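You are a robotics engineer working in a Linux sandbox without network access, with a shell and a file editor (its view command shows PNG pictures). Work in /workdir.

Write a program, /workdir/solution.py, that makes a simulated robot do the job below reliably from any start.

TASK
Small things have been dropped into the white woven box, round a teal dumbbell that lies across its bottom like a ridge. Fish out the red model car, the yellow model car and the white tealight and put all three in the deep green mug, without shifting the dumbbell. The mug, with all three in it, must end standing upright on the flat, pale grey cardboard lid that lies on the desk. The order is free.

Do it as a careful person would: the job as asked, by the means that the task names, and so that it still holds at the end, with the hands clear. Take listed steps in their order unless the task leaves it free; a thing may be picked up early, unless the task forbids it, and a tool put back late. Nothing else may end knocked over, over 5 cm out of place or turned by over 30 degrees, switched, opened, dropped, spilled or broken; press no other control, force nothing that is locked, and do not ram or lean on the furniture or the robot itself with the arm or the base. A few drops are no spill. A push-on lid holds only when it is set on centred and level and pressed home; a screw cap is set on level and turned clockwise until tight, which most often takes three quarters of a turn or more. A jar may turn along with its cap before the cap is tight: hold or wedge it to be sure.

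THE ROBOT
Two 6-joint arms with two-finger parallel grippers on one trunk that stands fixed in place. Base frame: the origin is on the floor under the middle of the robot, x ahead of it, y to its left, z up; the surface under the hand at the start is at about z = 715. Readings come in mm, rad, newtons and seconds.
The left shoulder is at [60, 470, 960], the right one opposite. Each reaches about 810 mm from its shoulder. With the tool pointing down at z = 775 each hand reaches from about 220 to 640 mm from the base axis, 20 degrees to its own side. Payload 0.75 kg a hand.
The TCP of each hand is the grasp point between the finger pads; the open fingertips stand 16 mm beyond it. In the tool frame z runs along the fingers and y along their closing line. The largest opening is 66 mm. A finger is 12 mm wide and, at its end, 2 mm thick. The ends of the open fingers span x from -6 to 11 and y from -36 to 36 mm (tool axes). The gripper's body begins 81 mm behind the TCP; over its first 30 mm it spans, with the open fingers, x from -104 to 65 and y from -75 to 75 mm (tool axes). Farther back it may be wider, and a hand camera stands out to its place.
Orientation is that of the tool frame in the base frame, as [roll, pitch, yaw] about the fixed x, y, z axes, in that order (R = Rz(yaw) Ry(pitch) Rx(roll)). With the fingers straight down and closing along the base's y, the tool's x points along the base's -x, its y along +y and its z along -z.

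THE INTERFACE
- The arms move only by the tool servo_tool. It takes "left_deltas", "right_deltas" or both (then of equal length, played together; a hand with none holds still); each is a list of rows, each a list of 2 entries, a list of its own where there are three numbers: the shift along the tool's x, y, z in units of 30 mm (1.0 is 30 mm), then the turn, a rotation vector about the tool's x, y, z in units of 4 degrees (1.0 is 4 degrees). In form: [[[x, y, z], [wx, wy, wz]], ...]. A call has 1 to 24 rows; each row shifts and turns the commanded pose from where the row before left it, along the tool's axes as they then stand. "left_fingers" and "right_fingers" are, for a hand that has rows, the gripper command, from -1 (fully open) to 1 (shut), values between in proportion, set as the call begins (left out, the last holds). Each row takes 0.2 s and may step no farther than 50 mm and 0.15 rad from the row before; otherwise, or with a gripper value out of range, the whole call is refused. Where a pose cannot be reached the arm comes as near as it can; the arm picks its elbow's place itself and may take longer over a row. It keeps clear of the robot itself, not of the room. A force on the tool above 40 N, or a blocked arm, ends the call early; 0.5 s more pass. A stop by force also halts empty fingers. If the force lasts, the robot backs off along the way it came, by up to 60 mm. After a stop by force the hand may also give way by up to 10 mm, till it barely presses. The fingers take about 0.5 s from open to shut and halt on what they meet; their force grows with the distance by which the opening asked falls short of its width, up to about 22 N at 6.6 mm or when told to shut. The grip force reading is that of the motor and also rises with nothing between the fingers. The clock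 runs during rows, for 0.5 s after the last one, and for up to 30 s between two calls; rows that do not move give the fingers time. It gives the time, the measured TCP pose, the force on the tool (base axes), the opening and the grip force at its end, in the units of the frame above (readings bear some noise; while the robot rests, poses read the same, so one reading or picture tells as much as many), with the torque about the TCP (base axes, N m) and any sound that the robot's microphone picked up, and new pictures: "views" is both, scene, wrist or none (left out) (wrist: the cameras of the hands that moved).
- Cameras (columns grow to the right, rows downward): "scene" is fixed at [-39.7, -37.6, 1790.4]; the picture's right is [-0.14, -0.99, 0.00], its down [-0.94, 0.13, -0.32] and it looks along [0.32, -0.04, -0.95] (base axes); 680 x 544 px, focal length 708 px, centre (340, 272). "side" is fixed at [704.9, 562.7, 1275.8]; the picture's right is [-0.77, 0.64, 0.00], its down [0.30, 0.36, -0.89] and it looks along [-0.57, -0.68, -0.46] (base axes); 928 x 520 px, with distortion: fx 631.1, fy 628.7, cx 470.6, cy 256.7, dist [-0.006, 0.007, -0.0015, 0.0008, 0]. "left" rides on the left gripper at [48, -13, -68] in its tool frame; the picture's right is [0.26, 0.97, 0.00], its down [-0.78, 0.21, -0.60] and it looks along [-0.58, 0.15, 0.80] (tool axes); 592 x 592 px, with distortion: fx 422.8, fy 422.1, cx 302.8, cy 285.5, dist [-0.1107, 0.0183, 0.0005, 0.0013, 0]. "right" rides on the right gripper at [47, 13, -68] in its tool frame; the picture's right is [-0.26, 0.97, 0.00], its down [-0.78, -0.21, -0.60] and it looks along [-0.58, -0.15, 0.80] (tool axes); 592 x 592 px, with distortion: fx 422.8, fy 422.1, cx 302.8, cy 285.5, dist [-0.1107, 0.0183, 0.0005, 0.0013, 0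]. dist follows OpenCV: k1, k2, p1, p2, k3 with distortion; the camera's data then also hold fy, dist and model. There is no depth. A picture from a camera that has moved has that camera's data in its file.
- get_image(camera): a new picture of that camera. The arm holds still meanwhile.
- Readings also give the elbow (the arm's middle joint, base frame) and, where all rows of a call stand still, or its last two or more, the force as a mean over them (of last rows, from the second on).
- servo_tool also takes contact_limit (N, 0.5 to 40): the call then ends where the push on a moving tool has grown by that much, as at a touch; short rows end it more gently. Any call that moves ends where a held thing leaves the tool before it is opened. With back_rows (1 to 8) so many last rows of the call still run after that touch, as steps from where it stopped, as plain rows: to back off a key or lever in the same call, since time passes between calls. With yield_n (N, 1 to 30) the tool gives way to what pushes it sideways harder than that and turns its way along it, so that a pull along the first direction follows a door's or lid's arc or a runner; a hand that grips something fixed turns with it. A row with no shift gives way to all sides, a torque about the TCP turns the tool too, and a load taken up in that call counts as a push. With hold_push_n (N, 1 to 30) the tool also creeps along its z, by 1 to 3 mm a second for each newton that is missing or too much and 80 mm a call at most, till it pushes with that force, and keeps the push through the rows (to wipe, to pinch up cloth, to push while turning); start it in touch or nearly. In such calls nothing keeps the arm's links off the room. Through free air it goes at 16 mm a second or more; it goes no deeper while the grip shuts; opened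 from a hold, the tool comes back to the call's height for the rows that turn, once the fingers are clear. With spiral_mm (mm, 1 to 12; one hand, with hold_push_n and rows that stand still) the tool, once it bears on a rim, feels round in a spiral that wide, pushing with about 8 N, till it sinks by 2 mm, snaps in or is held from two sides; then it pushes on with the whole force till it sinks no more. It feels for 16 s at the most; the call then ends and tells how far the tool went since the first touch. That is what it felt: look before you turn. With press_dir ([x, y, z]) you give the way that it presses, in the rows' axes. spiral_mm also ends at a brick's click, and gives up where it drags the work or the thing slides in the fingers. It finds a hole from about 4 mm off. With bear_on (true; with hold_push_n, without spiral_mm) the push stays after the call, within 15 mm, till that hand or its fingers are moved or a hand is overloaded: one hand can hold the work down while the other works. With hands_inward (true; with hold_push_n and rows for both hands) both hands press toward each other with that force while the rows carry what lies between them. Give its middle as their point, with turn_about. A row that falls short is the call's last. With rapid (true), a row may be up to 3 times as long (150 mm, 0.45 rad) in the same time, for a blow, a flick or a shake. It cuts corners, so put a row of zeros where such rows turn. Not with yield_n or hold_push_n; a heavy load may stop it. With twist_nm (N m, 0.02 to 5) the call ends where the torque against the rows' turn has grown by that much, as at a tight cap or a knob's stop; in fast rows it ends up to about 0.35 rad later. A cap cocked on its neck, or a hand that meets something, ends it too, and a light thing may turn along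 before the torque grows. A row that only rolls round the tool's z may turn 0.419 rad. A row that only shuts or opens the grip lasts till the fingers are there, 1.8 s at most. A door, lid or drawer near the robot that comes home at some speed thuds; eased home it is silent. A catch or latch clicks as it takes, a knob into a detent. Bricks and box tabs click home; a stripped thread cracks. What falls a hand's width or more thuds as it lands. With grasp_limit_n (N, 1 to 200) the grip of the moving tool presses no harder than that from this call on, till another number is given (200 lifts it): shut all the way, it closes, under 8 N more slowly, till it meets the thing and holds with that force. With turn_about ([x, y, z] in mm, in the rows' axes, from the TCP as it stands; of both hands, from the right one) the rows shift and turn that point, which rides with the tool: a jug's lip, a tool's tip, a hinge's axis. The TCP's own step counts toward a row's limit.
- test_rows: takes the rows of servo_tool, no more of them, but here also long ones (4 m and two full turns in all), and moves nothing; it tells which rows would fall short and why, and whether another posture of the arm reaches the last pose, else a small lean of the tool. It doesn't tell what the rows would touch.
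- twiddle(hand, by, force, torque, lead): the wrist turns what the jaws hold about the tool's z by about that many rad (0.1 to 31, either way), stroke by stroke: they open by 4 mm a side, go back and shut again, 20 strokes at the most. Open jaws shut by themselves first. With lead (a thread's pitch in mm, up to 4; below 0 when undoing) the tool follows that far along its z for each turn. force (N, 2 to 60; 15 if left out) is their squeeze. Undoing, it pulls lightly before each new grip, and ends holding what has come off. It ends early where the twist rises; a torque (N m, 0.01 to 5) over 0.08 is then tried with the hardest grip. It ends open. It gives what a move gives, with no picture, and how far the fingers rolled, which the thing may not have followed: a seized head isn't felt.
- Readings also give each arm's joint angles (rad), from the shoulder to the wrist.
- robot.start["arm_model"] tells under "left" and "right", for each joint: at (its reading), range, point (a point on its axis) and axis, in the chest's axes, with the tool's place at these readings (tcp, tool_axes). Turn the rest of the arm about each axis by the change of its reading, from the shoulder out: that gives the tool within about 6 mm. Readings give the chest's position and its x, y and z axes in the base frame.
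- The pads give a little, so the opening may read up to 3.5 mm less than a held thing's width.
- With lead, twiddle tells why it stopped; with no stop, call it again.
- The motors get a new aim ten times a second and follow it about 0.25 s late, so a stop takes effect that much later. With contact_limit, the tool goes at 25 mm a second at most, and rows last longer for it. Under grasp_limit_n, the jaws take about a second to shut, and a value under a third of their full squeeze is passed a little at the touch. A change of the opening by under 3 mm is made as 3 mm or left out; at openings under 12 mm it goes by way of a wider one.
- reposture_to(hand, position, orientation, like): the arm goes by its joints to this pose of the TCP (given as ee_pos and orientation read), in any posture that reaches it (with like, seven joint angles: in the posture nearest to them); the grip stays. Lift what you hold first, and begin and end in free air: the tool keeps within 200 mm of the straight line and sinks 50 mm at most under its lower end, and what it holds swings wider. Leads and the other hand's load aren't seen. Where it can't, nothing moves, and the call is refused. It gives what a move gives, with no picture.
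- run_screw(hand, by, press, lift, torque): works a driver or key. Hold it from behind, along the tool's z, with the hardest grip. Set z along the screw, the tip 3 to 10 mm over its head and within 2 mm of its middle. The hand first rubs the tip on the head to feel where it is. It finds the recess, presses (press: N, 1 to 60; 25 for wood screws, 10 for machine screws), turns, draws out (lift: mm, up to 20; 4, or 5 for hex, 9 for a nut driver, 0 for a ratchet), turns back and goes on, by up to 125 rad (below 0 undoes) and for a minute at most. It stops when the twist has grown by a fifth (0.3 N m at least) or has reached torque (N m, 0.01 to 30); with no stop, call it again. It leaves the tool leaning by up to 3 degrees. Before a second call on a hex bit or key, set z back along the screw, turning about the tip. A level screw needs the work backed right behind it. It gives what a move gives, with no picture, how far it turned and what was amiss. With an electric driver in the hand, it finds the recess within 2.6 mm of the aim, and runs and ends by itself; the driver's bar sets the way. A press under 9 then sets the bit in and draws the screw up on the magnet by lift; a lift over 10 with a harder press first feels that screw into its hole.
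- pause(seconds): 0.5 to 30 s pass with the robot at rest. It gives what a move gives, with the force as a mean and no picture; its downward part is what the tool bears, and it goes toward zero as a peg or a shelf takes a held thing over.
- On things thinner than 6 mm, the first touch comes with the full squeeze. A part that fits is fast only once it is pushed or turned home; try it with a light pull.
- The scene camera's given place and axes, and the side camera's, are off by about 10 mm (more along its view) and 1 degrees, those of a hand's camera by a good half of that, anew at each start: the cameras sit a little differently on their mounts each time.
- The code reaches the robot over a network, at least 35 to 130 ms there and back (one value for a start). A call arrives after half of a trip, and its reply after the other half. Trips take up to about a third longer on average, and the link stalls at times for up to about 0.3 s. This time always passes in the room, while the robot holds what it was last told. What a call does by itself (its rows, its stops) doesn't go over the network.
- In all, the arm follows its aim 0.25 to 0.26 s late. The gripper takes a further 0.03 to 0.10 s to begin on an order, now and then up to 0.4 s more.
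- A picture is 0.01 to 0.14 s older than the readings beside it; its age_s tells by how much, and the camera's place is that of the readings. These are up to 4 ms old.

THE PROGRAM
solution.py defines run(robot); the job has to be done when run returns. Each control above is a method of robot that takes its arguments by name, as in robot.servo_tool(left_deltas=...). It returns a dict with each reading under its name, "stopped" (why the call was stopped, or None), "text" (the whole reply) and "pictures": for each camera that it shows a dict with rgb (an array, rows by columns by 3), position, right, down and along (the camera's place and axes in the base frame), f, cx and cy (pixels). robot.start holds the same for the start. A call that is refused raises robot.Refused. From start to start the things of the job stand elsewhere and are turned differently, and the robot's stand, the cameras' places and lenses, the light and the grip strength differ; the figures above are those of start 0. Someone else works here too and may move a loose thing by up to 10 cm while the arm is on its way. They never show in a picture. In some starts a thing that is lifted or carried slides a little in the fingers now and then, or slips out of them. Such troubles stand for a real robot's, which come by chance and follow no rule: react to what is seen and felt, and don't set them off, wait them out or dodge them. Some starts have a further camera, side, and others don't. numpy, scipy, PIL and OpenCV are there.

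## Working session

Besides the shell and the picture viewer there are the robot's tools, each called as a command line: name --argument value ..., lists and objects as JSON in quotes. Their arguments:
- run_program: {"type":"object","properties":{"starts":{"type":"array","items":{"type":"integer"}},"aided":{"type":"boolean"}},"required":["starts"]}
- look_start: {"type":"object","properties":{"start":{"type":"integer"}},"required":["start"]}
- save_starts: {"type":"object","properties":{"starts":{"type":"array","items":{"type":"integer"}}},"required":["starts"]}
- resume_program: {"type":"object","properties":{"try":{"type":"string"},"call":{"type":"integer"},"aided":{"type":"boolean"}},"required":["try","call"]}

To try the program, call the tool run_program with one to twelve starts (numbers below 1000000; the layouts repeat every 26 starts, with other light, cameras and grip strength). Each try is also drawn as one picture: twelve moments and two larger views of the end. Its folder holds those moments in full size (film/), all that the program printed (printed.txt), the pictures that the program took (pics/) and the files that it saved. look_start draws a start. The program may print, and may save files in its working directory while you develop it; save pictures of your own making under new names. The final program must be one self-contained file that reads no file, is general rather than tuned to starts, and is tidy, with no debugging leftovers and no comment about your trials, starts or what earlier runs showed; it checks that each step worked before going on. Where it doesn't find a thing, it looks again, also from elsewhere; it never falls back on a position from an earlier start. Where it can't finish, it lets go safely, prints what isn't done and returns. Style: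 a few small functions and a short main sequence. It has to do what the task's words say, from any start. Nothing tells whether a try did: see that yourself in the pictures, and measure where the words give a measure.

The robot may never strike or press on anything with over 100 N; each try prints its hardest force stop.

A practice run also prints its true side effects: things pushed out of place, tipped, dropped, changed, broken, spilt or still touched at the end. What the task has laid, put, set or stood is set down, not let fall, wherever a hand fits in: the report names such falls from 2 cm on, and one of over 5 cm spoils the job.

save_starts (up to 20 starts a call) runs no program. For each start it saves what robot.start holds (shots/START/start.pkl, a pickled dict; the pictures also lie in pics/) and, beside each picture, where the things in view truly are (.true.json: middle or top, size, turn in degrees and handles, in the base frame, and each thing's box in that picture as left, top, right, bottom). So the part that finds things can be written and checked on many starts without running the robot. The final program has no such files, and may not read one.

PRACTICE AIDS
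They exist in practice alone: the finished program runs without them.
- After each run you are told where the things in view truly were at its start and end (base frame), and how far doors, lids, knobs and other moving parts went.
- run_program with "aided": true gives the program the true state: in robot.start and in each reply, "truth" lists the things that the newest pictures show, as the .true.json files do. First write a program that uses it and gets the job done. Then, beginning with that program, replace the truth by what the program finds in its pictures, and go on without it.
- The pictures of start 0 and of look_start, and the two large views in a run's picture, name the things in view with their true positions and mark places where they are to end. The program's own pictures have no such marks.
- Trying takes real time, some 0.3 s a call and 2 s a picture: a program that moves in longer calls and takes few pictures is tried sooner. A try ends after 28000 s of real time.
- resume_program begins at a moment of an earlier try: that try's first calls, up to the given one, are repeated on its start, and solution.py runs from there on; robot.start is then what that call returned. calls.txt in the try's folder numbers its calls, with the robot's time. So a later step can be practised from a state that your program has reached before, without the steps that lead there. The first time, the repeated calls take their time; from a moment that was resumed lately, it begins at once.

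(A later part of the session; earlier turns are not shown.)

```bash
cd /workdir && ls -la . src runs | head -80 && cat build.sh && wc -l src/*.py && cat src/10_head.py src/15_shapes.py src/20_arm.py
```

```text
.:
total 136
drwxr-xr-x  8 agent agent  4096 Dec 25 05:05 .
drwxr-xr-x 22 root  root   4096 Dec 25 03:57 ..
-rw-r--r--  1 agent agent  3011 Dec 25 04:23 ba.py
-rwxr-xr-x  1 agent agent   165 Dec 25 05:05 build.sh
-rw-r--r--  1 agent agent  1349 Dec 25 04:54 dev.py
-rw-r--r--  1 agent agent  2480 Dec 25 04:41 dev_collect.py
-rw-r--r--  1 agent agent  4974 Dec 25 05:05 dev_tail.py
-rw-r--r--  1 agent agent   889 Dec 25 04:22 geo.py
-rw-r--r--  1 agent agent  2344 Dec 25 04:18 lib0.py
-rw-r--r--  1 agent agent   832 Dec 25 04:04 mont.py
drwxr-xr-x  2 agent agent  4096 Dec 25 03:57 pics
drwxr-xr-x 21 agent agent  4096 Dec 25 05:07 runs
drwxr-xr-x 28 agent agent  4096 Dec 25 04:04 shots
-rw-r--r--  1 agent agent 54652 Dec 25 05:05 solution.py
drwxr-xr-x  2 agent agent  4096 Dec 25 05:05 src
drwxr-xr-x  3 agent agent  4096 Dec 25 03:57 start0
drwxr-xr-x  2 agent agent  4096 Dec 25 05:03 tmp
-rw-r--r--  1 agent agent   699 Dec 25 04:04 truth.py

runs:
total 84
drwxr-xr-x 21 agent agent 4096 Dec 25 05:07 .
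drwxr-xr-x  8 agent agent 4096 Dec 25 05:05 ..
drwxr-xr-x  4 agent agent 4096 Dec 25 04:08 003_start0
drwxr-xr-x  4 agent agent 4096 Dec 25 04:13 004_start15
drwxr-xr-x  4 agent agent 4096 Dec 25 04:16 005_start0
drwxr-xr-x  4 agent agent 4096 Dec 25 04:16 005_start20
drwxr-xr-x  4 agent agent 4096 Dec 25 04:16 005_start7
drwxr-xr-x  4 agent agent 4096 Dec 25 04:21 006_start0
drwxr-xr-x  4 agent agent 4096 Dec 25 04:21 006_start4
drwxr-xr-x  4 agent agent 4096 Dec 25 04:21 006_start8
drwxr-xr-x  4 agent agent 4096 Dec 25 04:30 007_start15
drwxr-xr-x  4 agent agent 4096 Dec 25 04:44 008_start0
drwxr-xr-x  4 agent agent 4096 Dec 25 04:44 008_start11
drwxr-xr-x  4 agent agent 4096 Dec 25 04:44 008_start15
drwxr-xr-x  4 agent agent 4096 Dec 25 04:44 008_start17
drwxr-xr-x  4 agent agent 4096 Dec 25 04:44 008_start2
drwxr-xr-x  4 agent agent 4096 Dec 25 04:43 008_start20
drwxr-xr-x  4 agent agent 4096 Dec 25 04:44 008_start4
drwxr-xr-x  4 agent agent 4096 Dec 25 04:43 008_start8
drwxr-xr-x  4 agent agent 4096 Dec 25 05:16 009_start15
drwxr-xr-x  4 agent agent 4096 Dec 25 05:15 009_start4

src:
total 76
drwxr-xr-x 2 agent agent  4096 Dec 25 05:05 .
drwxr-xr-x 8 agent agent  4096 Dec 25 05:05 ..
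-rw-r--r-- 1 agent agent  2359 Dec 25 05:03 10_head.py
-rw-r--r-- 1 agent agent  2829 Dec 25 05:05 15_shapes.py
-rw-r--r-- 1 agent agent  5799 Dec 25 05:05 20_arm.py
-rw-r--r-- 1 agent agent  4645 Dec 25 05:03 30_view.py
-rw-r--r-- 1 agent agent  4729 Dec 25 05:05 40_calib.py
-rw-r--r-- 1 agent agent  5006 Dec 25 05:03 50_find.py
-rw-r--r-- 1 agent agent  6904 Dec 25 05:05 55_outline.py
-rw-r--r-- 1 agent agent  7300 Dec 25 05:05 60_plan.py
-rw-r--r-- 1 agent agent 10107 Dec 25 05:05 70_job.py
#!/bin/bash
cd /workdir; cat src/[0-9]*.py > solution.py
if [ "$1" = dev ]; then cat dev_tail.py >> solution.py; fi
python -c "import solution" && wc -l solution.py
   86 src/10_head.py
   70 src/15_shapes.py
  123 src/20_arm.py
   95 src/30_view.py
   87 src/40_calib.py
   98 src/50_find.py
  127 src/55_outline.py
  136 src/60_plan.py
  230 src/70_job.py
 1052 total
"""Fish two model cars and a tealight out of the woven box into the mug, and stand the mug on the lid.

Lengths are in mm and angles in degrees; a pose is a 4 x 4 matrix, and most helpers take batches of poses.
"""
import itertools
from functools import cached_property

import cv2
import numpy as np
from scipy.optimize import least_squares
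from scipy.spatial.transform import Rotation

DESK = 715.0                                    # height of the desk top
HOVER = 910.0                                   # from this height on, a hand and its load clear the box
UP = np.array([0.0, 0.0, 1.0])


class Failed(Exception):
    """A step that could not be done."""


# ---------------------------------------------------------------- geometry

def vec(x=0.0, y=0.0, z=0.0):
    return np.stack(np.broadcast_arrays(x, y, z), -1).astype(float)


def grid(*axes):
    """All combinations of the values, one row each."""
    return np.stack(np.meshgrid(*axes, indexing="ij"), -1).reshape(-1, len(axes)).astype(float)


def norm(v):
    return np.linalg.norm(v, axis=-1)


def shift(v):
    v = np.asarray(v, float)
    T = np.tile(np.eye(4), v.shape[:-1] + (1, 1))
    T[..., :3, 3] = v
    return T


def spin(v):
    """The turn by a rotation vector."""
    v = np.asarray(v, float)
    T = shift(0 * v)
    T[..., :3, :3] = Rotation.from_rotvec(v.reshape(-1, 3), degrees=True).as_matrix().reshape(v.shape + (3,))
    return T


def turn(axis, angle):
    return spin(vec(**{axis: angle}))


def at(T):
    return T[..., :3, 3]


def place(T, points):
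    return points @ np.swapaxes(T[..., :3, :3], -1, -2) + at(T)[..., None, :]


def bearing(v):
    return np.degrees(np.arctan2(v[..., 1], v[..., 0]))


def headings(angles):
    return np.stack([np.cos(np.radians(angles)), np.sin(np.radians(angles))], -1)


def ring(radius, z=0.0, n=24):
    return vec(*radius * headings(np.arange(n) * 360 / n).T, z)


def softened(errors, scale):
    """Errors whose squares grow only slowly beyond the scale, so that outliers count little."""
    return scale * np.sign(errors) * np.sqrt(np.log1p((errors / scale) ** 2))


def downward(yaw, lean_x=0.0, lean_y=0.0):
    """Fingers down, turned by yaw, then the top of the hand leant toward the base's x and y."""
    return spin(vec(-np.asarray(lean_y), lean_x)) @ turn("z", yaw) @ turn("y", 180)


inv = np.linalg.inv


# ---------------------------------------------------------------- shapes
# A room is a dict of the poses of the things found so far. Each shape gives the distance from points in its own axes.

def block(*spans):
    """Distance to a block, given as (coordinate, from, to) for each of its axes; negative inside."""
    out = [abs(value - (low + high) / 2) - (high - low) / 2 for value, low, high in spans]
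    return np.sqrt(sum(np.maximum(o, 0) ** 2 for o in out)) + np.minimum(np.max(out, 0), 0)


def box_plan(x, y):
    """Distance outward from the inner face of the box's walls."""
    return block((x, -90, 90), (y, -120, 120)) - 20


def car_shape(x, y, z):
    return np.min([block((x, -31, 31), (y, -14, 14), (z, -6, 6)), block((abs(x), 0, 19), (y, -12, 12), (z, 0, 16)),
                   block((np.hypot(abs(x) - 19, z + 4), -6, 6), (y, -15.5, 15.5))], 0)


def dumbbell_shape(x, y, z):
    hexagon = np.maximum(abs(z), 0.866 * abs(y) + 0.5 * abs(z))
    return np.minimum(block((abs(x), 51, 94), (hexagon, -33, 33)), block((x, -60, 60), (np.hypot(y, z), -16, 16)))


def mug_shape(x, y, z):
    return np.minimum(block((np.hypot(x, y), 34, 39), (z, -95, 0)), block((x, 39, 77), (y, -7, 7), (z, -80, -8)))


SHAPES = {
    "stand": lambda x, y, z: block((x, -300, 190), (y, -650, 650), (z, 780, 835)),
    "box": lambda x, y, z: block((box_plan(x, y), 0, 12), (z, 0, 135)),
    "dumbbell": dumbbell_shape,
    "mug": mug_shape,
    "red car": car_shape,
    "yellow car": car_shape,
    "tealight": lambda x, y, z: block((np.hypot(x, y), -19, 19), (z, -8.5, 8.5)),
}
BULKY = ("stand", "box", "dumbbell", "mug")


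def local(T, points):
    return np.moveaxis((points - at(T)) @ T[:3, :3], -1, 0)


def gap(room, points, names=BULKY):
    """Distance from the points to the nearest of the named things."""
    return np.min([SHAPES[name](*local(room[name], points)) for name in names if name in room], 0)


def in_box(room, points):
    return box_plan(*local(room["box"], points)[:2]) < 5


def ground(room, points):
    """Height of what lies under the points: the desk, the lid, or the bottom of the box or the mug."""
    height = DESK + 8.0 * in_box(room, points) if "box" in room else np.full(points.shape[:-1], DESK)
    if "lid" in room:
        x, y, _ = local(room["lid"], points)
        height = height + 13.0 * ((abs(x) < 86) & (abs(y) < 101))
    if "mug" in room:
        height = np.where(norm((points - at(room["mug"]))[..., :2]) < 34, room["mug"][2, 3] - 87, height)
    return height


def finger(heights):
    """Points round the +y finger at these heights over its tip, in the tool's axes, with the gripper shut."""
    h, across, outer = grid(heights, (-1, 0, 1), (0, 1)).T
    return vec(2.7 + across * np.minimum(5.5 + 0.34 * h, 28), 0.04 * h + outer * np.minimum(2 + 0.42 * h, 24), 16.5 - h)


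# ---------------------------------------------------------------- the arms

class Arm:
    """One arm with its hand camera. All its poses are corrected by the calibration."""

    def __init__(self, robot, side):
        self.robot, self.side, self.reply = robot, side, robot.start
        model = robot.start["arm_model"][side]
        shoulder, elbow, wrist = np.array(model["point"])[[1, 3, 5]]
        self.shoulder = shoulder + robot.start["chest position"]
        self.links = norm(np.diff([shoulder, elbow, wrist, model["tcp"]], axis=0))
        self.mount = self.nominal_mount = inv(self.reading) @ camera_pose(robot.start["pictures"][side])
        self.offsets, self.sent, self.parked, self.other = np.zeros(6), self.reading, False, None

    def joints(self, T):
        """Heading, rise of the upper arm, bend of the elbow, and roll, pitch, roll of the wrist."""
        upper, fore, hand = self.links
        wrist = at(T) - hand * T[..., :3, 2] - self.shoulder
        span = np.minimum(norm(wrist), upper + fore)
        rise = np.degrees(np.arcsin(wrist[..., 2] / norm(wrist)))
        above, below = (np.degrees(np.arccos(np.clip((a * a + span ** 2 - b * b) / (2 * a * span), -1, 1)))
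                        for a, b in ((upper, fore), (fore, upper)))
        rest = turn("y", rise - below) @ turn("z", -bearing(wrist)) @ T @ turn("y", -90)
        angles = Rotation.from_matrix(rest[..., :3, :3].reshape(-1, 3, 3)).as_euler("XYX", degrees=True)
        return np.concatenate([vec(bearing(wrist), rise + above, above + below), angles.reshape(wrist.shape)], -1)

    def forward(self, q):
        upper, fore, hand = (shift(vec(length)) for length in self.links)
        heading, rise, bend, roll, pitch, twist = np.moveaxis(q, -1, 0)
        return (shift(self.shoulder) @ turn("z", heading) @ turn("y", -rise) @ upper @ turn("y", bend) @ fore
                @ turn("x", roll) @ turn("y", pitch) @ turn("x", twist) @ hand @ turn("y", 90))

    def spare(self, T):
        """How far the joints stay from their limits; below zero the pose is out of reach."""
        q = self.joints(T) - self.offsets
        return np.minimum(q - (-120, 11, 18, -100, 15, -168), (120, 150, 150, 100, 122, 168) - q).min(-1)

    @property
    def reading(self):
        T = shift(self.reply[self.side + "_ee_pos"])
        T[:3, :3] = Rotation.from_euler("xyz", self.reply[self.side + "_orientation"]).as_matrix()
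        return T

    @property
    def pose(self):
        return self.forward(self.joints(self.reading) + self.offsets)

    @property
    def opening(self):
        return self.reply[self.side + "_gripper_width"]

    def path(self, start, goal, step=40.0):
        """Poses along a straight line; the hand turns the way that keeps the wrist off its limits."""
        q0, q1 = self.joints(start), self.joints(goal)
        count = int(max(norm(at(goal) - at(start)) / step, abs(q1 - q0).sum() / 12)) + 1
        part = np.linspace(0, 1, count + 1)[:, None]
        poses = self.forward(q0 + part * (q1 - q0))
        poses[:, :3, 3] = at(start) + part * (at(goal) - at(start))
        return poses

    @property
    def lag(self):
        """How far the hand stands from where it was sent: friction, its load, or something in the way."""
        return at(self.sent) - at(self.reading)

    def play(self, rows, **more):
        for k in range(0, len(rows), 24):
            self.reply = self.robot.servo_tool(**{self.side + "_deltas": rows[k:k + 24]}, **more)
            if self.reply["stopped"]:
                self.sent = self.reading
                return False
        return True

    def move(self, goal, step=40.0, slack=12.0):
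        """One move to the goal that allows for the present lag, up to slack. False if it was stopped."""
        poses = self.forward(self.joints(self.path(self.pose, goal, step)) - self.offsets)
        poses[:, :3, :3] = self.sent[:3, :3] @ self.reading[:3, :3].T @ poses[:, :3, :3]
        poses[:, :3, 3] += self.lag * min(1, slack / (norm(self.lag) + 1e-9))
        poses[0], rows = self.sent, []
        for a, b in zip(poses, poses[1:]):
            twist = Rotation.from_matrix(a[:3, :3].T @ b[:3, :3]).as_rotvec(degrees=True)
            parts = int(max(norm(twist) / 8, norm(at(b) - at(a)) / 48)) + 1
            for k in range(parts):
                rows.append([((at(b) - at(a)) @ (a @ spin(twist * k / parts))[:3, :3] / 30 / parts).tolist(), (twist / 4 / parts).tolist()])
        self.sent = poses[-1]
        return self.play(rows)

    def reach(self, goal, step=40.0, within=1.3, slack=16.0):
        """Moves, and makes up for what the soft joints fall short. False if stopped or held up."""
        for _ in range(5):
            if not self.move(goal, step, slack):
                return False
            miss = norm(at(goal) - at(self.pose))
            if miss < within:
                break
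        return miss < within + 3

    def travel(self, goal):
        """Rises clear of everything on the desk and goes to a pose up there, with the other arm out of the way."""
        if not self.other.parked:
            self.other.park()
        self.parked = False
        return self.rise() and self.move(goal)

    def rise(self):
        pose = self.pose
        return pose[2, 3] > HOVER - 15 or self.reach(lifted(pose), 25, within=8)

    def park(self):
        self.rise()
        self.parked = self.move(shift([300, self.shoulder[1], 1000]) @ downward(0))

    def grip(self, opening):
        self.play([[[0, 0, 0], [0, 0, 0]]] * 5, **{self.side + "_fingers": float(np.clip(1 - opening / 33, -1, 1))})

    def look(self):
        return View(self.robot.get_image(camera=self.side)["pictures"][self.side], self)


def lifted(pose):
    return shift(vec(z=np.maximum(HOVER - pose[..., 2, 3], 0))) @ pose
```

```bash
cd /workdir && cat src/30_view.py src/40_calib.py src/50_find.py src/55_outline.py
```

```text
# ---------------------------------------------------------------- pictures

COLOURS = {"red car": (-14, 13, 0.3), "yellow car": (34, 58, 0.4), "dumbbell": (155, 190, 0.28), "mug": (75, 145, 0.2)}


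def camera_pose(picture):
    T = shift(picture["position"])
    T[:3, :3] = Rotation.from_matrix(np.array([picture[k] for k in ("right", "down", "along")]).T).as_matrix()
    return T


class View:
    """A picture without its lens distortion, and where it was taken from."""

    def __init__(self, picture, arm=None):
        self.K = np.array([[picture["f"], 0, picture["cx"]], [0, picture.get("fy", picture["f"]), picture["cy"]], [0, 0, 1]])
        self.rgb = cv2.undistort(np.ascontiguousarray(picture["rgb"]), self.K, np.array(picture.get("dist", np.zeros(5))))
        self.pose, self.arm = camera_pose(picture), arm
        if arm:
            self.side, self.joints, self.opening = arm.side, arm.joints(arm.reading), arm.opening
            self.pose = arm.pose @ arm.mount

    def project(self, points):
        p = (points - at(self.pose)) @ (self.pose[:3, :3] @ self.K.T)
        return p[..., :2] / np.maximum(p[..., 2:], 1.0)

    def scale(self, points):
        """Pixels to the mm at the points."""
        return self.K[0, 0] / np.maximum((points - at(self.pose)) @ self.pose[:3, 2], 20)

    def rays(self, pixels):
        """Unit directions of pixels in the camera's own axes."""
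        d = np.concatenate([pixels, np.ones_like(pixels[..., :1])], -1) @ inv(self.K).T
        return d / norm(d)[..., None]

    def lift(self, pixels, z):
        """The points at height z that the pixels show."""
        d = self.rays(np.asarray(pixels, float)) @ self.pose[:3, :3].T
        return at(self.pose) + d * (z - self.pose[2, 3]) / np.minimum(d[..., 2:], -1e-3)

    def sample(self, image, pixels):
        column, row = (np.clip(pixels[..., k] + 0.5, 0, image.shape[1 - k] - 1).astype(int) for k in (0, 1))
        return image[row, column]

    @cached_property
    def clear(self):
        """The part of the picture that is neither its border nor a finger."""
        image = np.zeros(self.rgb.shape[:2], np.uint8)
        image[3:-3, 3:-3] = 1
        for side in (-1, 1) if self.arm else ():
            corners = self.project(place(self.pose @ inv(self.arm.mount), (finger((0, 50, 62)) + (0, self.opening / 2, 0)) * (1, side, 1)))
            cv2.fillConvexPoly(image, cv2.convexHull(np.clip(corners, -9000, 9000).astype(np.int32)), 0)
        return cv2.erode(image, np.ones((5, 5))) > 0

    def shows(self, room, points, skip=None):
        """Whether the points are in the picture with nothing bulky in front of them."""
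        return self.sample(self.clear, self.project(points)) & in_sight(room, points, at(self.pose), skip)

    @cached_property
    def hsv(self):
        """Hue, saturation and brightness, once the colour cast is taken out."""
        rgb = cv2.GaussianBlur(self.rgb.astype(np.float32), (0, 0), 0.7)
        dim = rgb.min(2)
        white = np.median(rgb[dim >= np.percentile(dim, 70)], 0)
        return np.moveaxis(cv2.cvtColor(rgb / white, cv2.COLOR_RGB2HSV), -1, 0)

    def mask(self, name):
        low, high, vivid = COLOURS[name]
        hue, saturation, value = self.hsv
        return ((hue - low) % 360 < high - low) & (saturation > vivid) & (saturation * value > 0.05)

    def patches(self, name):
        """The pixels of each patch that has a thing's colour, largest first."""
        mask = self.mask(name)
        labels = cv2.connectedComponents(cv2.dilate(mask.astype(np.uint8), np.ones((3, 3))))[1][mask]
        pixels, counts = np.argwhere(mask)[:, ::-1].astype(float), np.bincount(labels)
        return [pixels[labels == k] for k in np.argsort(-counts)[:30] if counts[k] > 15]

    @cached_property
    def edges(self):
        """The way across the edge at each pixel, as a doubled angle; of length 1 at any edge that is clear of the grain."""
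        image = cv2.GaussianBlur(np.log(self.rgb.astype(np.float32).sum(2) + 60), (0, 0), 0.8)
        slope = cv2.Scharr(image, -1, 1, 0) + 1j * cv2.Scharr(image, -1, 0, 1)
        field = slope ** 2 / (abs(slope) ** 2 + (3 * np.percentile(abs(slope[self.clear]), 30)) ** 2 + 0.01)
        return np.dstack([field.real, field.imag]) * self.clear[..., None]


def in_sight(room, points, eyes, skip=None):
    """Whether nothing bulky stands between the points and the eyes."""
    way = eyes - points
    steps = np.arange(8.0, 200, 6).reshape((-1,) + (1,) * way.ndim)
    line = points + way * np.minimum(steps / norm(way)[..., None], 1)
    return gap(room, line, [name for name in BULKY if name != skip]).min(0) > 1.5


# ---------------------------------------------------------------- calibration

def match_features(views):
    """Pairs of like spots in different views: the two views' numbers and the two rays."""
    found, pairs = [], []
    for view in views:
        grey = cv2.createCLAHE(2, (4, 4)).apply(cv2.cvtColor(view.rgb, cv2.COLOR_RGB2GRAY))
        spots, looks = cv2.SIFT_create(1500, contrastThreshold=0.02, enable_precise_upscale=True).detectAndCompute(grey, None)
        found.append((cv2.KeyPoint_convert(spots).astype(float), np.sqrt(looks / looks.sum(1, keepdims=True))))
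    for i, j in itertools.combinations(range(len(views)), 2):
        gaps = 2 - 2 * found[i][1] @ found[j][1].T
        rows, best = np.arange(len(gaps)), gaps.argmin(1)
        least = gaps[rows, best]
        gaps[rows, best] = 2
        rival = np.minimum(gaps.min(1), gaps.min(0)[best])
        a, b = found[i][0], found[j][0][best]
        good = (least < 0.6 * rival) & (norm(a - b) > 3)
        pairs.append((np.full(good.sum(), i), np.full(good.sum(), j), views[i].rays(a[good]), views[j].rays(b[good])))
    return [np.concatenate(column) for column in zip(*pairs)]


def intersect(cameras, pairs):
    """For each pair of rays, by how many pixels they miss each other, and where they meet."""
    i, j, a, b = pairs
    a, b = np.einsum("nij,nj->ni", cameras[i, :3, :3], a), np.einsum("nij,nj->ni", cameras[j, :3, :3], b)
    base = at(cameras[j]) - at(cameras[i])
    na, nb, across = np.cross(base, a), np.cross(base, b), np.cross(a, b)
    depth = (nb * across).sum(1) / (across ** 2).sum(1)
    return 420 * (na * b).sum(1) / np.hypot(norm(na), norm(nb)), at(cameras[i]) + a * depth[:, None]


TIP_WAYS = headings(np.array([[-70, -55, -40, -25, -10], [-110, -125, -140, -155, -170]]))


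def fingertip_reach(views):
    """How far each finger, the dark shape that all views share, reaches into the picture in several directions."""
    bright = np.percentile([view.rgb.max(2) for view in views], 80, axis=0)
    dark = cv2.morphologyEx((bright < 0.62 * np.median(bright[:200])).astype(np.uint8), cv2.MORPH_OPEN, np.ones((3, 3)))
    _, labels = cv2.connectedComponents(dark)
    height, width = dark.shape
    reach = []
    for ways, columns in zip(TIP_WAYS, (slice(0, width // 8), slice(-width // 8, None))):
        finger = np.bincount(labels[height // 2:, columns].ravel(), minlength=2)[1:].argmax() + 1
        reach.append((np.argwhere(labels == finger)[:, ::-1] @ ways.T).max(0))
    return np.array(reach)


def calibrate(arms, views):
    """Finds the joints' offsets and the cameras' mounts that make the views agree with each other and with the
    fingertips that they show. Returns the points in the room that were matched, and whether the fit is sound."""
    own = [[k for k, view in enumerate(views) if view.side == arm.side] for arm in arms]
    reach = [fingertip_reach([views[k] for k in mine]) for mine in own]
    tips = np.array([[vec(x, side * y, 16.5) for x in (-2.5, 8) for y in (33.4, 35.4)] for side in (-1, 1)])
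    spread = np.tile([1.2, 0.6, 0.6, 2.5, 1.5, 2, 3, 3, 6, 0.7, 0.7, 0.7], len(arms))
    pairs = match_features(views)

    def model(x):
        cameras, mounts, tip_errors = np.zeros((len(views), 4, 4)), [], []
        for arm, mine, seen, y in zip(arms, own, reach, x.reshape(-1, 12)):
            mounts.append(arm.nominal_mount @ shift(y[6:9]) @ spin(y[9:]))
            cameras[mine] = arm.forward(np.array([views[k].joints for k in mine]) + y[:6]) @ mounts[-1]
            p = place(inv(mounts[-1]), tips) @ views[mine[0]].K.T
            tip_errors.append((p[..., :2] / p[..., 2:] @ TIP_WAYS.transpose(0, 2, 1)).max(1) - seen)
        return cameras, mounts, np.ravel(tip_errors)

    def errors(x, scale):
        cameras, _, tip_errors = model(x)
        misses = softened(intersect(cameras, pairs)[0], scale) / scale if scale else []
        return np.concatenate([misses, softened(tip_errors, 4), x / spread])

    x = np.zeros(len(spread))
    for scale in (0, 12, 5, 2, 1):
        x = least_squares(errors, x, args=(scale,), x_scale=spread, max_nfev=20).x
        if scale:
            keep = abs(intersect(model(x)[0], pairs)[0]) < 5 * scale
            pairs = [column[keep] for column in pairs]
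    cameras, mounts, tip_errors = model(x)
    for arm, mount, y in zip(arms, mounts, x.reshape(-1, 12)):
        arm.mount, arm.offsets = mount, y[:6]
    for view, camera in zip(views, cameras):
        view.pose = camera
    misses, points = intersect(cameras, pairs)
    good = abs(misses) < 1.5
    enough = all((np.isin(pairs[0], mine) & np.isin(pairs[1], mine) & good).sum() > 120 for mine in own)
    return points[good], enough and np.percentile(abs(tip_errors), 90) < 4


# ---------------------------------------------------------------- finding coloured things by their silhouettes

WAYS = headings(np.arange(0, 360, 15))
ROUNDING = 4.3                                  # a solid is the hull of its corners, grown by this much
CAR_BODY = grid((-26.3, 26.3), (-9.4, 9.4), (-0.5, 0.5))
SOLIDS = {"red car": CAR_BODY, "yellow car": CAR_BODY,
          "dumbbell": np.concatenate([place(turn("x", 90) @ turn("y", 90), ring(31.5, x, 6)) for x in (-88, 88)])}
CAR_RESTS = np.array([shift(10 * UP), shift(16 * UP), shift(15.5 * UP) @ turn("x", 90), shift(31 * UP) @ turn("y", 90)])


def silhouettes(views, room, name, centre):
    """For each view of the thing's colour round a point: how far it reaches each way, and if it may go on unseen."""
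    seen, size = [], norm(SOLIDS[name]).max()
    for view in views:
        middle, radius = view.project(centre), (size + 12) * view.scale(centre)
        parts = [p for p in view.patches(name) if np.median(norm(p - middle)) < radius * 0.9 and norm(p - middle).max() < 1.6 * radius]
        if parts:
            pixels = np.concatenate([p for p in parts if len(p) > len(parts[0]) / 40])
            ends = pixels[(pixels @ WAYS.T).argmax(0)]
            beyond = place(view.pose, view.rays(ends + 3 * WAYS) * norm(centre - at(view.pose)))
            seen.append((view, (ends * WAYS).sum(1), view.shows(room, beyond, name)))
    return seen


def fit_solid(seen, name, starts, spread, axes=np.eye(4)):
    """The pose near one of the starts that fits the silhouettes best, and the share of their outlines that it fits.
    spread tells how far it may well be shifted along and turned about the axes."""
    def pose(x, start):
        pivot = shift(at(start) - at(axes)) @ axes
        return pivot @ shift(x[:3]) @ spin(x[3:]) @ inv(pivot) @ start

    def misses(T):
        corners, out = place(T, SOLIDS[name]), []
        for view, reach, free in seen:
            miss = (view.project(corners) @ WAYS.T + ROUNDING * view.scale(corners)[:, None]).max(0) - reach
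            out.append(np.where(free, miss, np.minimum(miss, 0)) / (1 + 0.5 * view.scale(at(T))))
        return np.concatenate(out)

    def errors(x, start, scale):
        return np.concatenate([softened(misses(pose(x, start)), scale), 2 * x / spread])

    fits = []
    for start in sorted(starts, key=lambda T: norm(errors(np.zeros(6), T, 4)))[:4]:
        fit = least_squares(errors, np.zeros(6), args=(start, 4), max_nfev=12)
        fit = least_squares(errors, fit.x, args=(start, 1), max_nfev=20)
        fits.append((fit.cost, pose(fit.x, start)))
    best = min(fits, key=lambda fit: fit[0])[1]
    free = np.concatenate([free for _, _, free in seen])
    return best, (abs(misses(best))[free] < 2).sum() / (free.sum() + 4)


def colour_spots(views, name, z, sizes):
    """The places at height z of the patches of a thing's colour whose radius lies within sizes."""
    spots = []
    for view in views:
        for pixels in view.patches(name):
            points = view.lift(pixels, z)
            centre = points.mean(0)
            if sizes[0] < norm(points - centre).max() < sizes[1] and 180 < centre[0] < 720 and abs(centre[1]) < 650:
                spots += [centre] * all(norm(centre - spot) > 25 for spot in spots)
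    return spots


def cabin_up(views, pose):
    """The body looks alike either way up; the dark cabin tells which way it is."""
    poses = np.array([pose, pose @ turn("x", 180)])
    roofs = place(poses, grid((-12, -6, 0, 6, 12), (-6, 0, 6), (15,)))
    value = sum(view.sample(view.hsv[2] * (1 + view.hsv[1]), view.project(roofs)).mean(1) for view in views)
    return poses[np.argmin(value)]


def find_car(views, room, name, spot, radius):
    best, least = None, 0.5
    for centre in colour_spots(views, name, DESK + 22, (10, 65)):
        seen = silhouettes(views, room, name, centre) if norm((centre - spot)[:2]) < radius else []
        if len(seen) > 1:
            starts = shift(vec(*centre[:2], ground(room, centre))) @ turn("z", np.arange(0, 180, 30))[:, None] @ CAR_RESTS
            pose, share = fit_solid(seen, name, starts.reshape(-1, 4, 4), (40, 40, 5, 4, 4, 40))
            share *= len(seen) / max(len(seen), sum(view.shows(room, at(pose) + 10 * UP) for view in views))
            if share > least:
                best, least = cabin_up([view for view, _, _ in seen], pose), share
    return best


def find_box(dumbbell, points):
    """Fits the walls to the matched points round the dumbbell."""
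    points = points[(norm((points - at(dumbbell))[:, :2]) < 260) & (abs(points[:, 2] - DESK - 85) < 45)]

    def pose(x):
        return shift(vec(*(at(dumbbell)[:2] + x[:2]), DESK)) @ turn("z", bearing(dumbbell[:3, 0]) + x[2])

    def errors(x):
        return np.concatenate([softened(box_plan(*local(pose(x), points)[:2]) - 3, 3), x / (2, 2, 1)])

    fits = [least_squares(errors, start) for start in grid((-15, 0, 15), (-40, 0, 40), (0,))]
    return pose(min(fits, key=lambda fit: fit.cost).x)


# ---------------------------------------------------------------- finding pale things by their edges

def edge_loop(loop, face):
    """A level loop of edges: their middles, their directions, and the normals of the two faces that meet there."""
    along = np.roll(loop, -1, 0) - loop
    middle, along = loop + along / 2, along / norm(along)[:, None]
    return np.stack([middle, along, np.cross(along, UP), np.broadcast_to(face * UP, loop.shape)])


def rectangle(x, y, z, n=10):
    corners = vec((x, -x, -x, x, x), (y, y, -y, -y, y), z)
    return np.concatenate([np.linspace(a, b, n, endpoint=False) for a, b in zip(corners, corners[1:])])


OUTLINES = {
    "tealight": np.concatenate([edge_loop(ring(18.6, 7.5), 1), edge_loop(ring(18.6, -7.5), -1)], 1),
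    "mug": np.concatenate([edge_loop(ring(39, -1.5), 1), edge_loop(ring(36.5, 0), 1), edge_loop(ring(34, -1.5), 1)], 1),
    "lid": np.concatenate([edge_loop(rectangle(86, 101, 0), 1), edge_loop(rectangle(86, 101, -13), -1)], 1),
}


def outline_score(views, room, name, poses, blur):
    """How well the edges in the views follow the thing's outline at each pose: from about 0 by chance up to 1."""
    middle, along, side, face = OUTLINES[name]
    total, count = np.zeros(len(poses)), np.zeros(len(poses))
    for view in views:
        size = view.rgb.shape[1::-1]
        k = np.flatnonzero((abs(view.project(at(poses)) / size - 0.5) < 0.6).all(1))
        if name == "tealight":
            k = k[view.shows(room, at(poses[k]) + 9 * UP)]
        if len(k):
            field = cv2.GaussianBlur(view.edges, (0, 0), max(0.5, blur * np.median(view.scale(at(poses[k])))))
            pixels = view.project(place(poses[k], middle))
            du, dv = np.moveaxis(view.project(place(poses[k], middle + along)) - pixels, -1, 0)
            eye = np.einsum("nji,nj->ni", poses[k, :3, :3], at(view.pose) - at(poses[k]))
            facing = (eye @ side.T > (middle * side).sum(1)) | (eye @ face.T > (middle * face).sum(1))
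            shown = facing & view.sample(view.clear, pixels)
            cos, sin = np.moveaxis(view.sample(field, pixels), -1, 0)
            total[k] += (shown * (cos * (dv * dv - du * du) - sin * 2 * du * dv) / (du * du + dv * dv + 1e-9)).sum(1)
            if name == "tealight":              # its faces are blank
                inner = view.sample(norm(field), view.project(place(poses[k], middle * (0.55, 0.55, 1))))
                total[k] -= 0.7 * (inner * shown * (eye @ face.T > 0)).sum(1)
            count[k] += shown.sum(1)
    return total / (count + 0.15 * len(middle) * len(views) ** 0.5)


def find_outline(views, room, name, poses, step, yaw_step=0.0, z_share=0.5):
    """Starts from poses that lie a step apart and closes in on the best. Returns it with its score."""
    for keep in (60, 20, 6, 3, 1, 1):
        score = np.concatenate([outline_score(views, room, name, poses[k:k + 20000], 0.4 * step) for k in range(0, len(poses), 20000)])
        best = poses[np.argsort(-score)[:keep]]
        step, yaw_step = step * 0.55, yaw_step * 0.55
        moves = np.unique(grid(*[(-1, 0, 1)] * 4) * (step, step, step * z_share, yaw_step), axis=0)
        poses = (shift(at(best)[:, None] + moves[:, :3]) @ turn("z", moves[:, 3]) @ shift(-at(best))[:, None] @ best[:, None]).reshape(-1, 4, 4)
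    return best[0], score.max()


def spread_round(spot, radius, step):
    """Places on the desk round a spot."""
    offsets = np.arange(-radius, radius + 0.1, step)
    points = vec(*spot[:2]) + grid(offsets, offsets, (0,))
    return points[(norm((points - spot)[:, :2]) <= radius) & (points[:, 0] > 190) & (points[:, 0] < 680)]


def find_tealight(views, room, name, spot, radius):
    """Looks for it lying flat, then for it standing on its edge."""
    points = spread_round(spot, radius, 3)
    points = points + vec(z=ground(room, points))
    points = points[gap(room, points + 9 * UP) > 14]
    for rests, yaw_step in ((shift(8.5 * UP)[None], 0), (shift(19 * UP) @ turn("z", np.arange(0, 180, 20)) @ turn("x", 90), 20)):
        if len(points):
            pose, score = find_outline(views, room, name, (shift(points)[:, None] @ rests).reshape(-1, 4, 4), 3, yaw_step)
            each = [outline_score([view], room, name, pose[None], 0)[0] for view in views if view.shows(room, at(pose) + 9 * UP)]
            if score > 0.27 and len(each) > 1 and np.percentile(each, 25) > 0.2:
                return pose


def find_mug(views, room, name, spot, radius):
    """Its pose is the middle of the rim, with x toward the handle."""
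    points = spread_round(spot, radius, 3)
    pose, score = find_outline(views, room, name, shift(points + vec(z=ground(room, points) + 95)), 3)
    poses = pose @ turn("z", np.arange(0, 360, 4))
    handles = place(poses, vec((48, 56, 64, 69, 70), 0, (-17, -17, -22, -32, -45)))
    green, shown = 0, 3
    for view in views:
        visible = view.shows({**room, name: pose @ turn("z", 180)}, handles)
        green, shown = green + (view.sample(view.mask(name), view.project(handles)) & visible).sum(1), shown + visible.sum(1)
    if score > 0.4:
        return poses[np.argmax(green / shown + np.roll(green / shown, 1) + np.roll(green / shown, -1))]


def find_lid(views, room, name, spot, radius):
    """Its pose is the middle of its top."""
    points = spread_round(spot, radius, 8) + (DESK + 13) * UP
    poses = shift(points[~in_box(room, points)])[:, None] @ turn("z", np.arange(0, 180, 6))
    pose, score = find_outline(views, room, name, poses.reshape(-1, 4, 4), 8, 6, 0.2)
    if score > 0.35:
        return pose


FINDERS = {"red car": find_car, "yellow car": find_car, "tealight": find_tealight, "mug": find_mug, "lid": find_lid}


def recheck(view, room, name):
    """A closer measure of a thing from one view; None if it is no longer about where it was."""
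    pose = room[name]
    if name in SOLIDS:
        seen = silhouettes([view], room, name, at(pose))
        found, score = fit_solid(seen, name, [pose], (8, 8, 1.5, 0.5, 0.5, 8)) if seen else (pose, 0)
        return found if score > 0.45 else None
    offsets = np.arange(-12, 13, 2)
    found, score = find_outline([view], room, name, shift(grid(offsets, offsets, (0,))) @ pose, 2, z_share=0.7)
    return found if score > 0.25 else None


def in_hand(view, room, name, held):
    """The thing's pose in the tool's axes, now that it may have slid or swung between the fingers."""
    tool = view.pose @ inv(view.arm.mount)
    seen = silhouettes([view], room, name, at(tool @ held)) if name in SOLIDS else []
    if not seen:
        return held
    swings = shift(at(held)) @ turn("y", np.arange(0, 180, 20)) @ shift(-at(held)) @ held
    starts = tool @ (shift(grid((-15, 0, 15), (0,), (0, 15)))[:, None] @ swings).reshape(-1, 4, 4)
    found, score = fit_solid(seen, name, starts, (15, 1, 15, 2, 25, 2), tool)
    return inv(tool) @ cabin_up([view], found) if score > 0.4 else held
```

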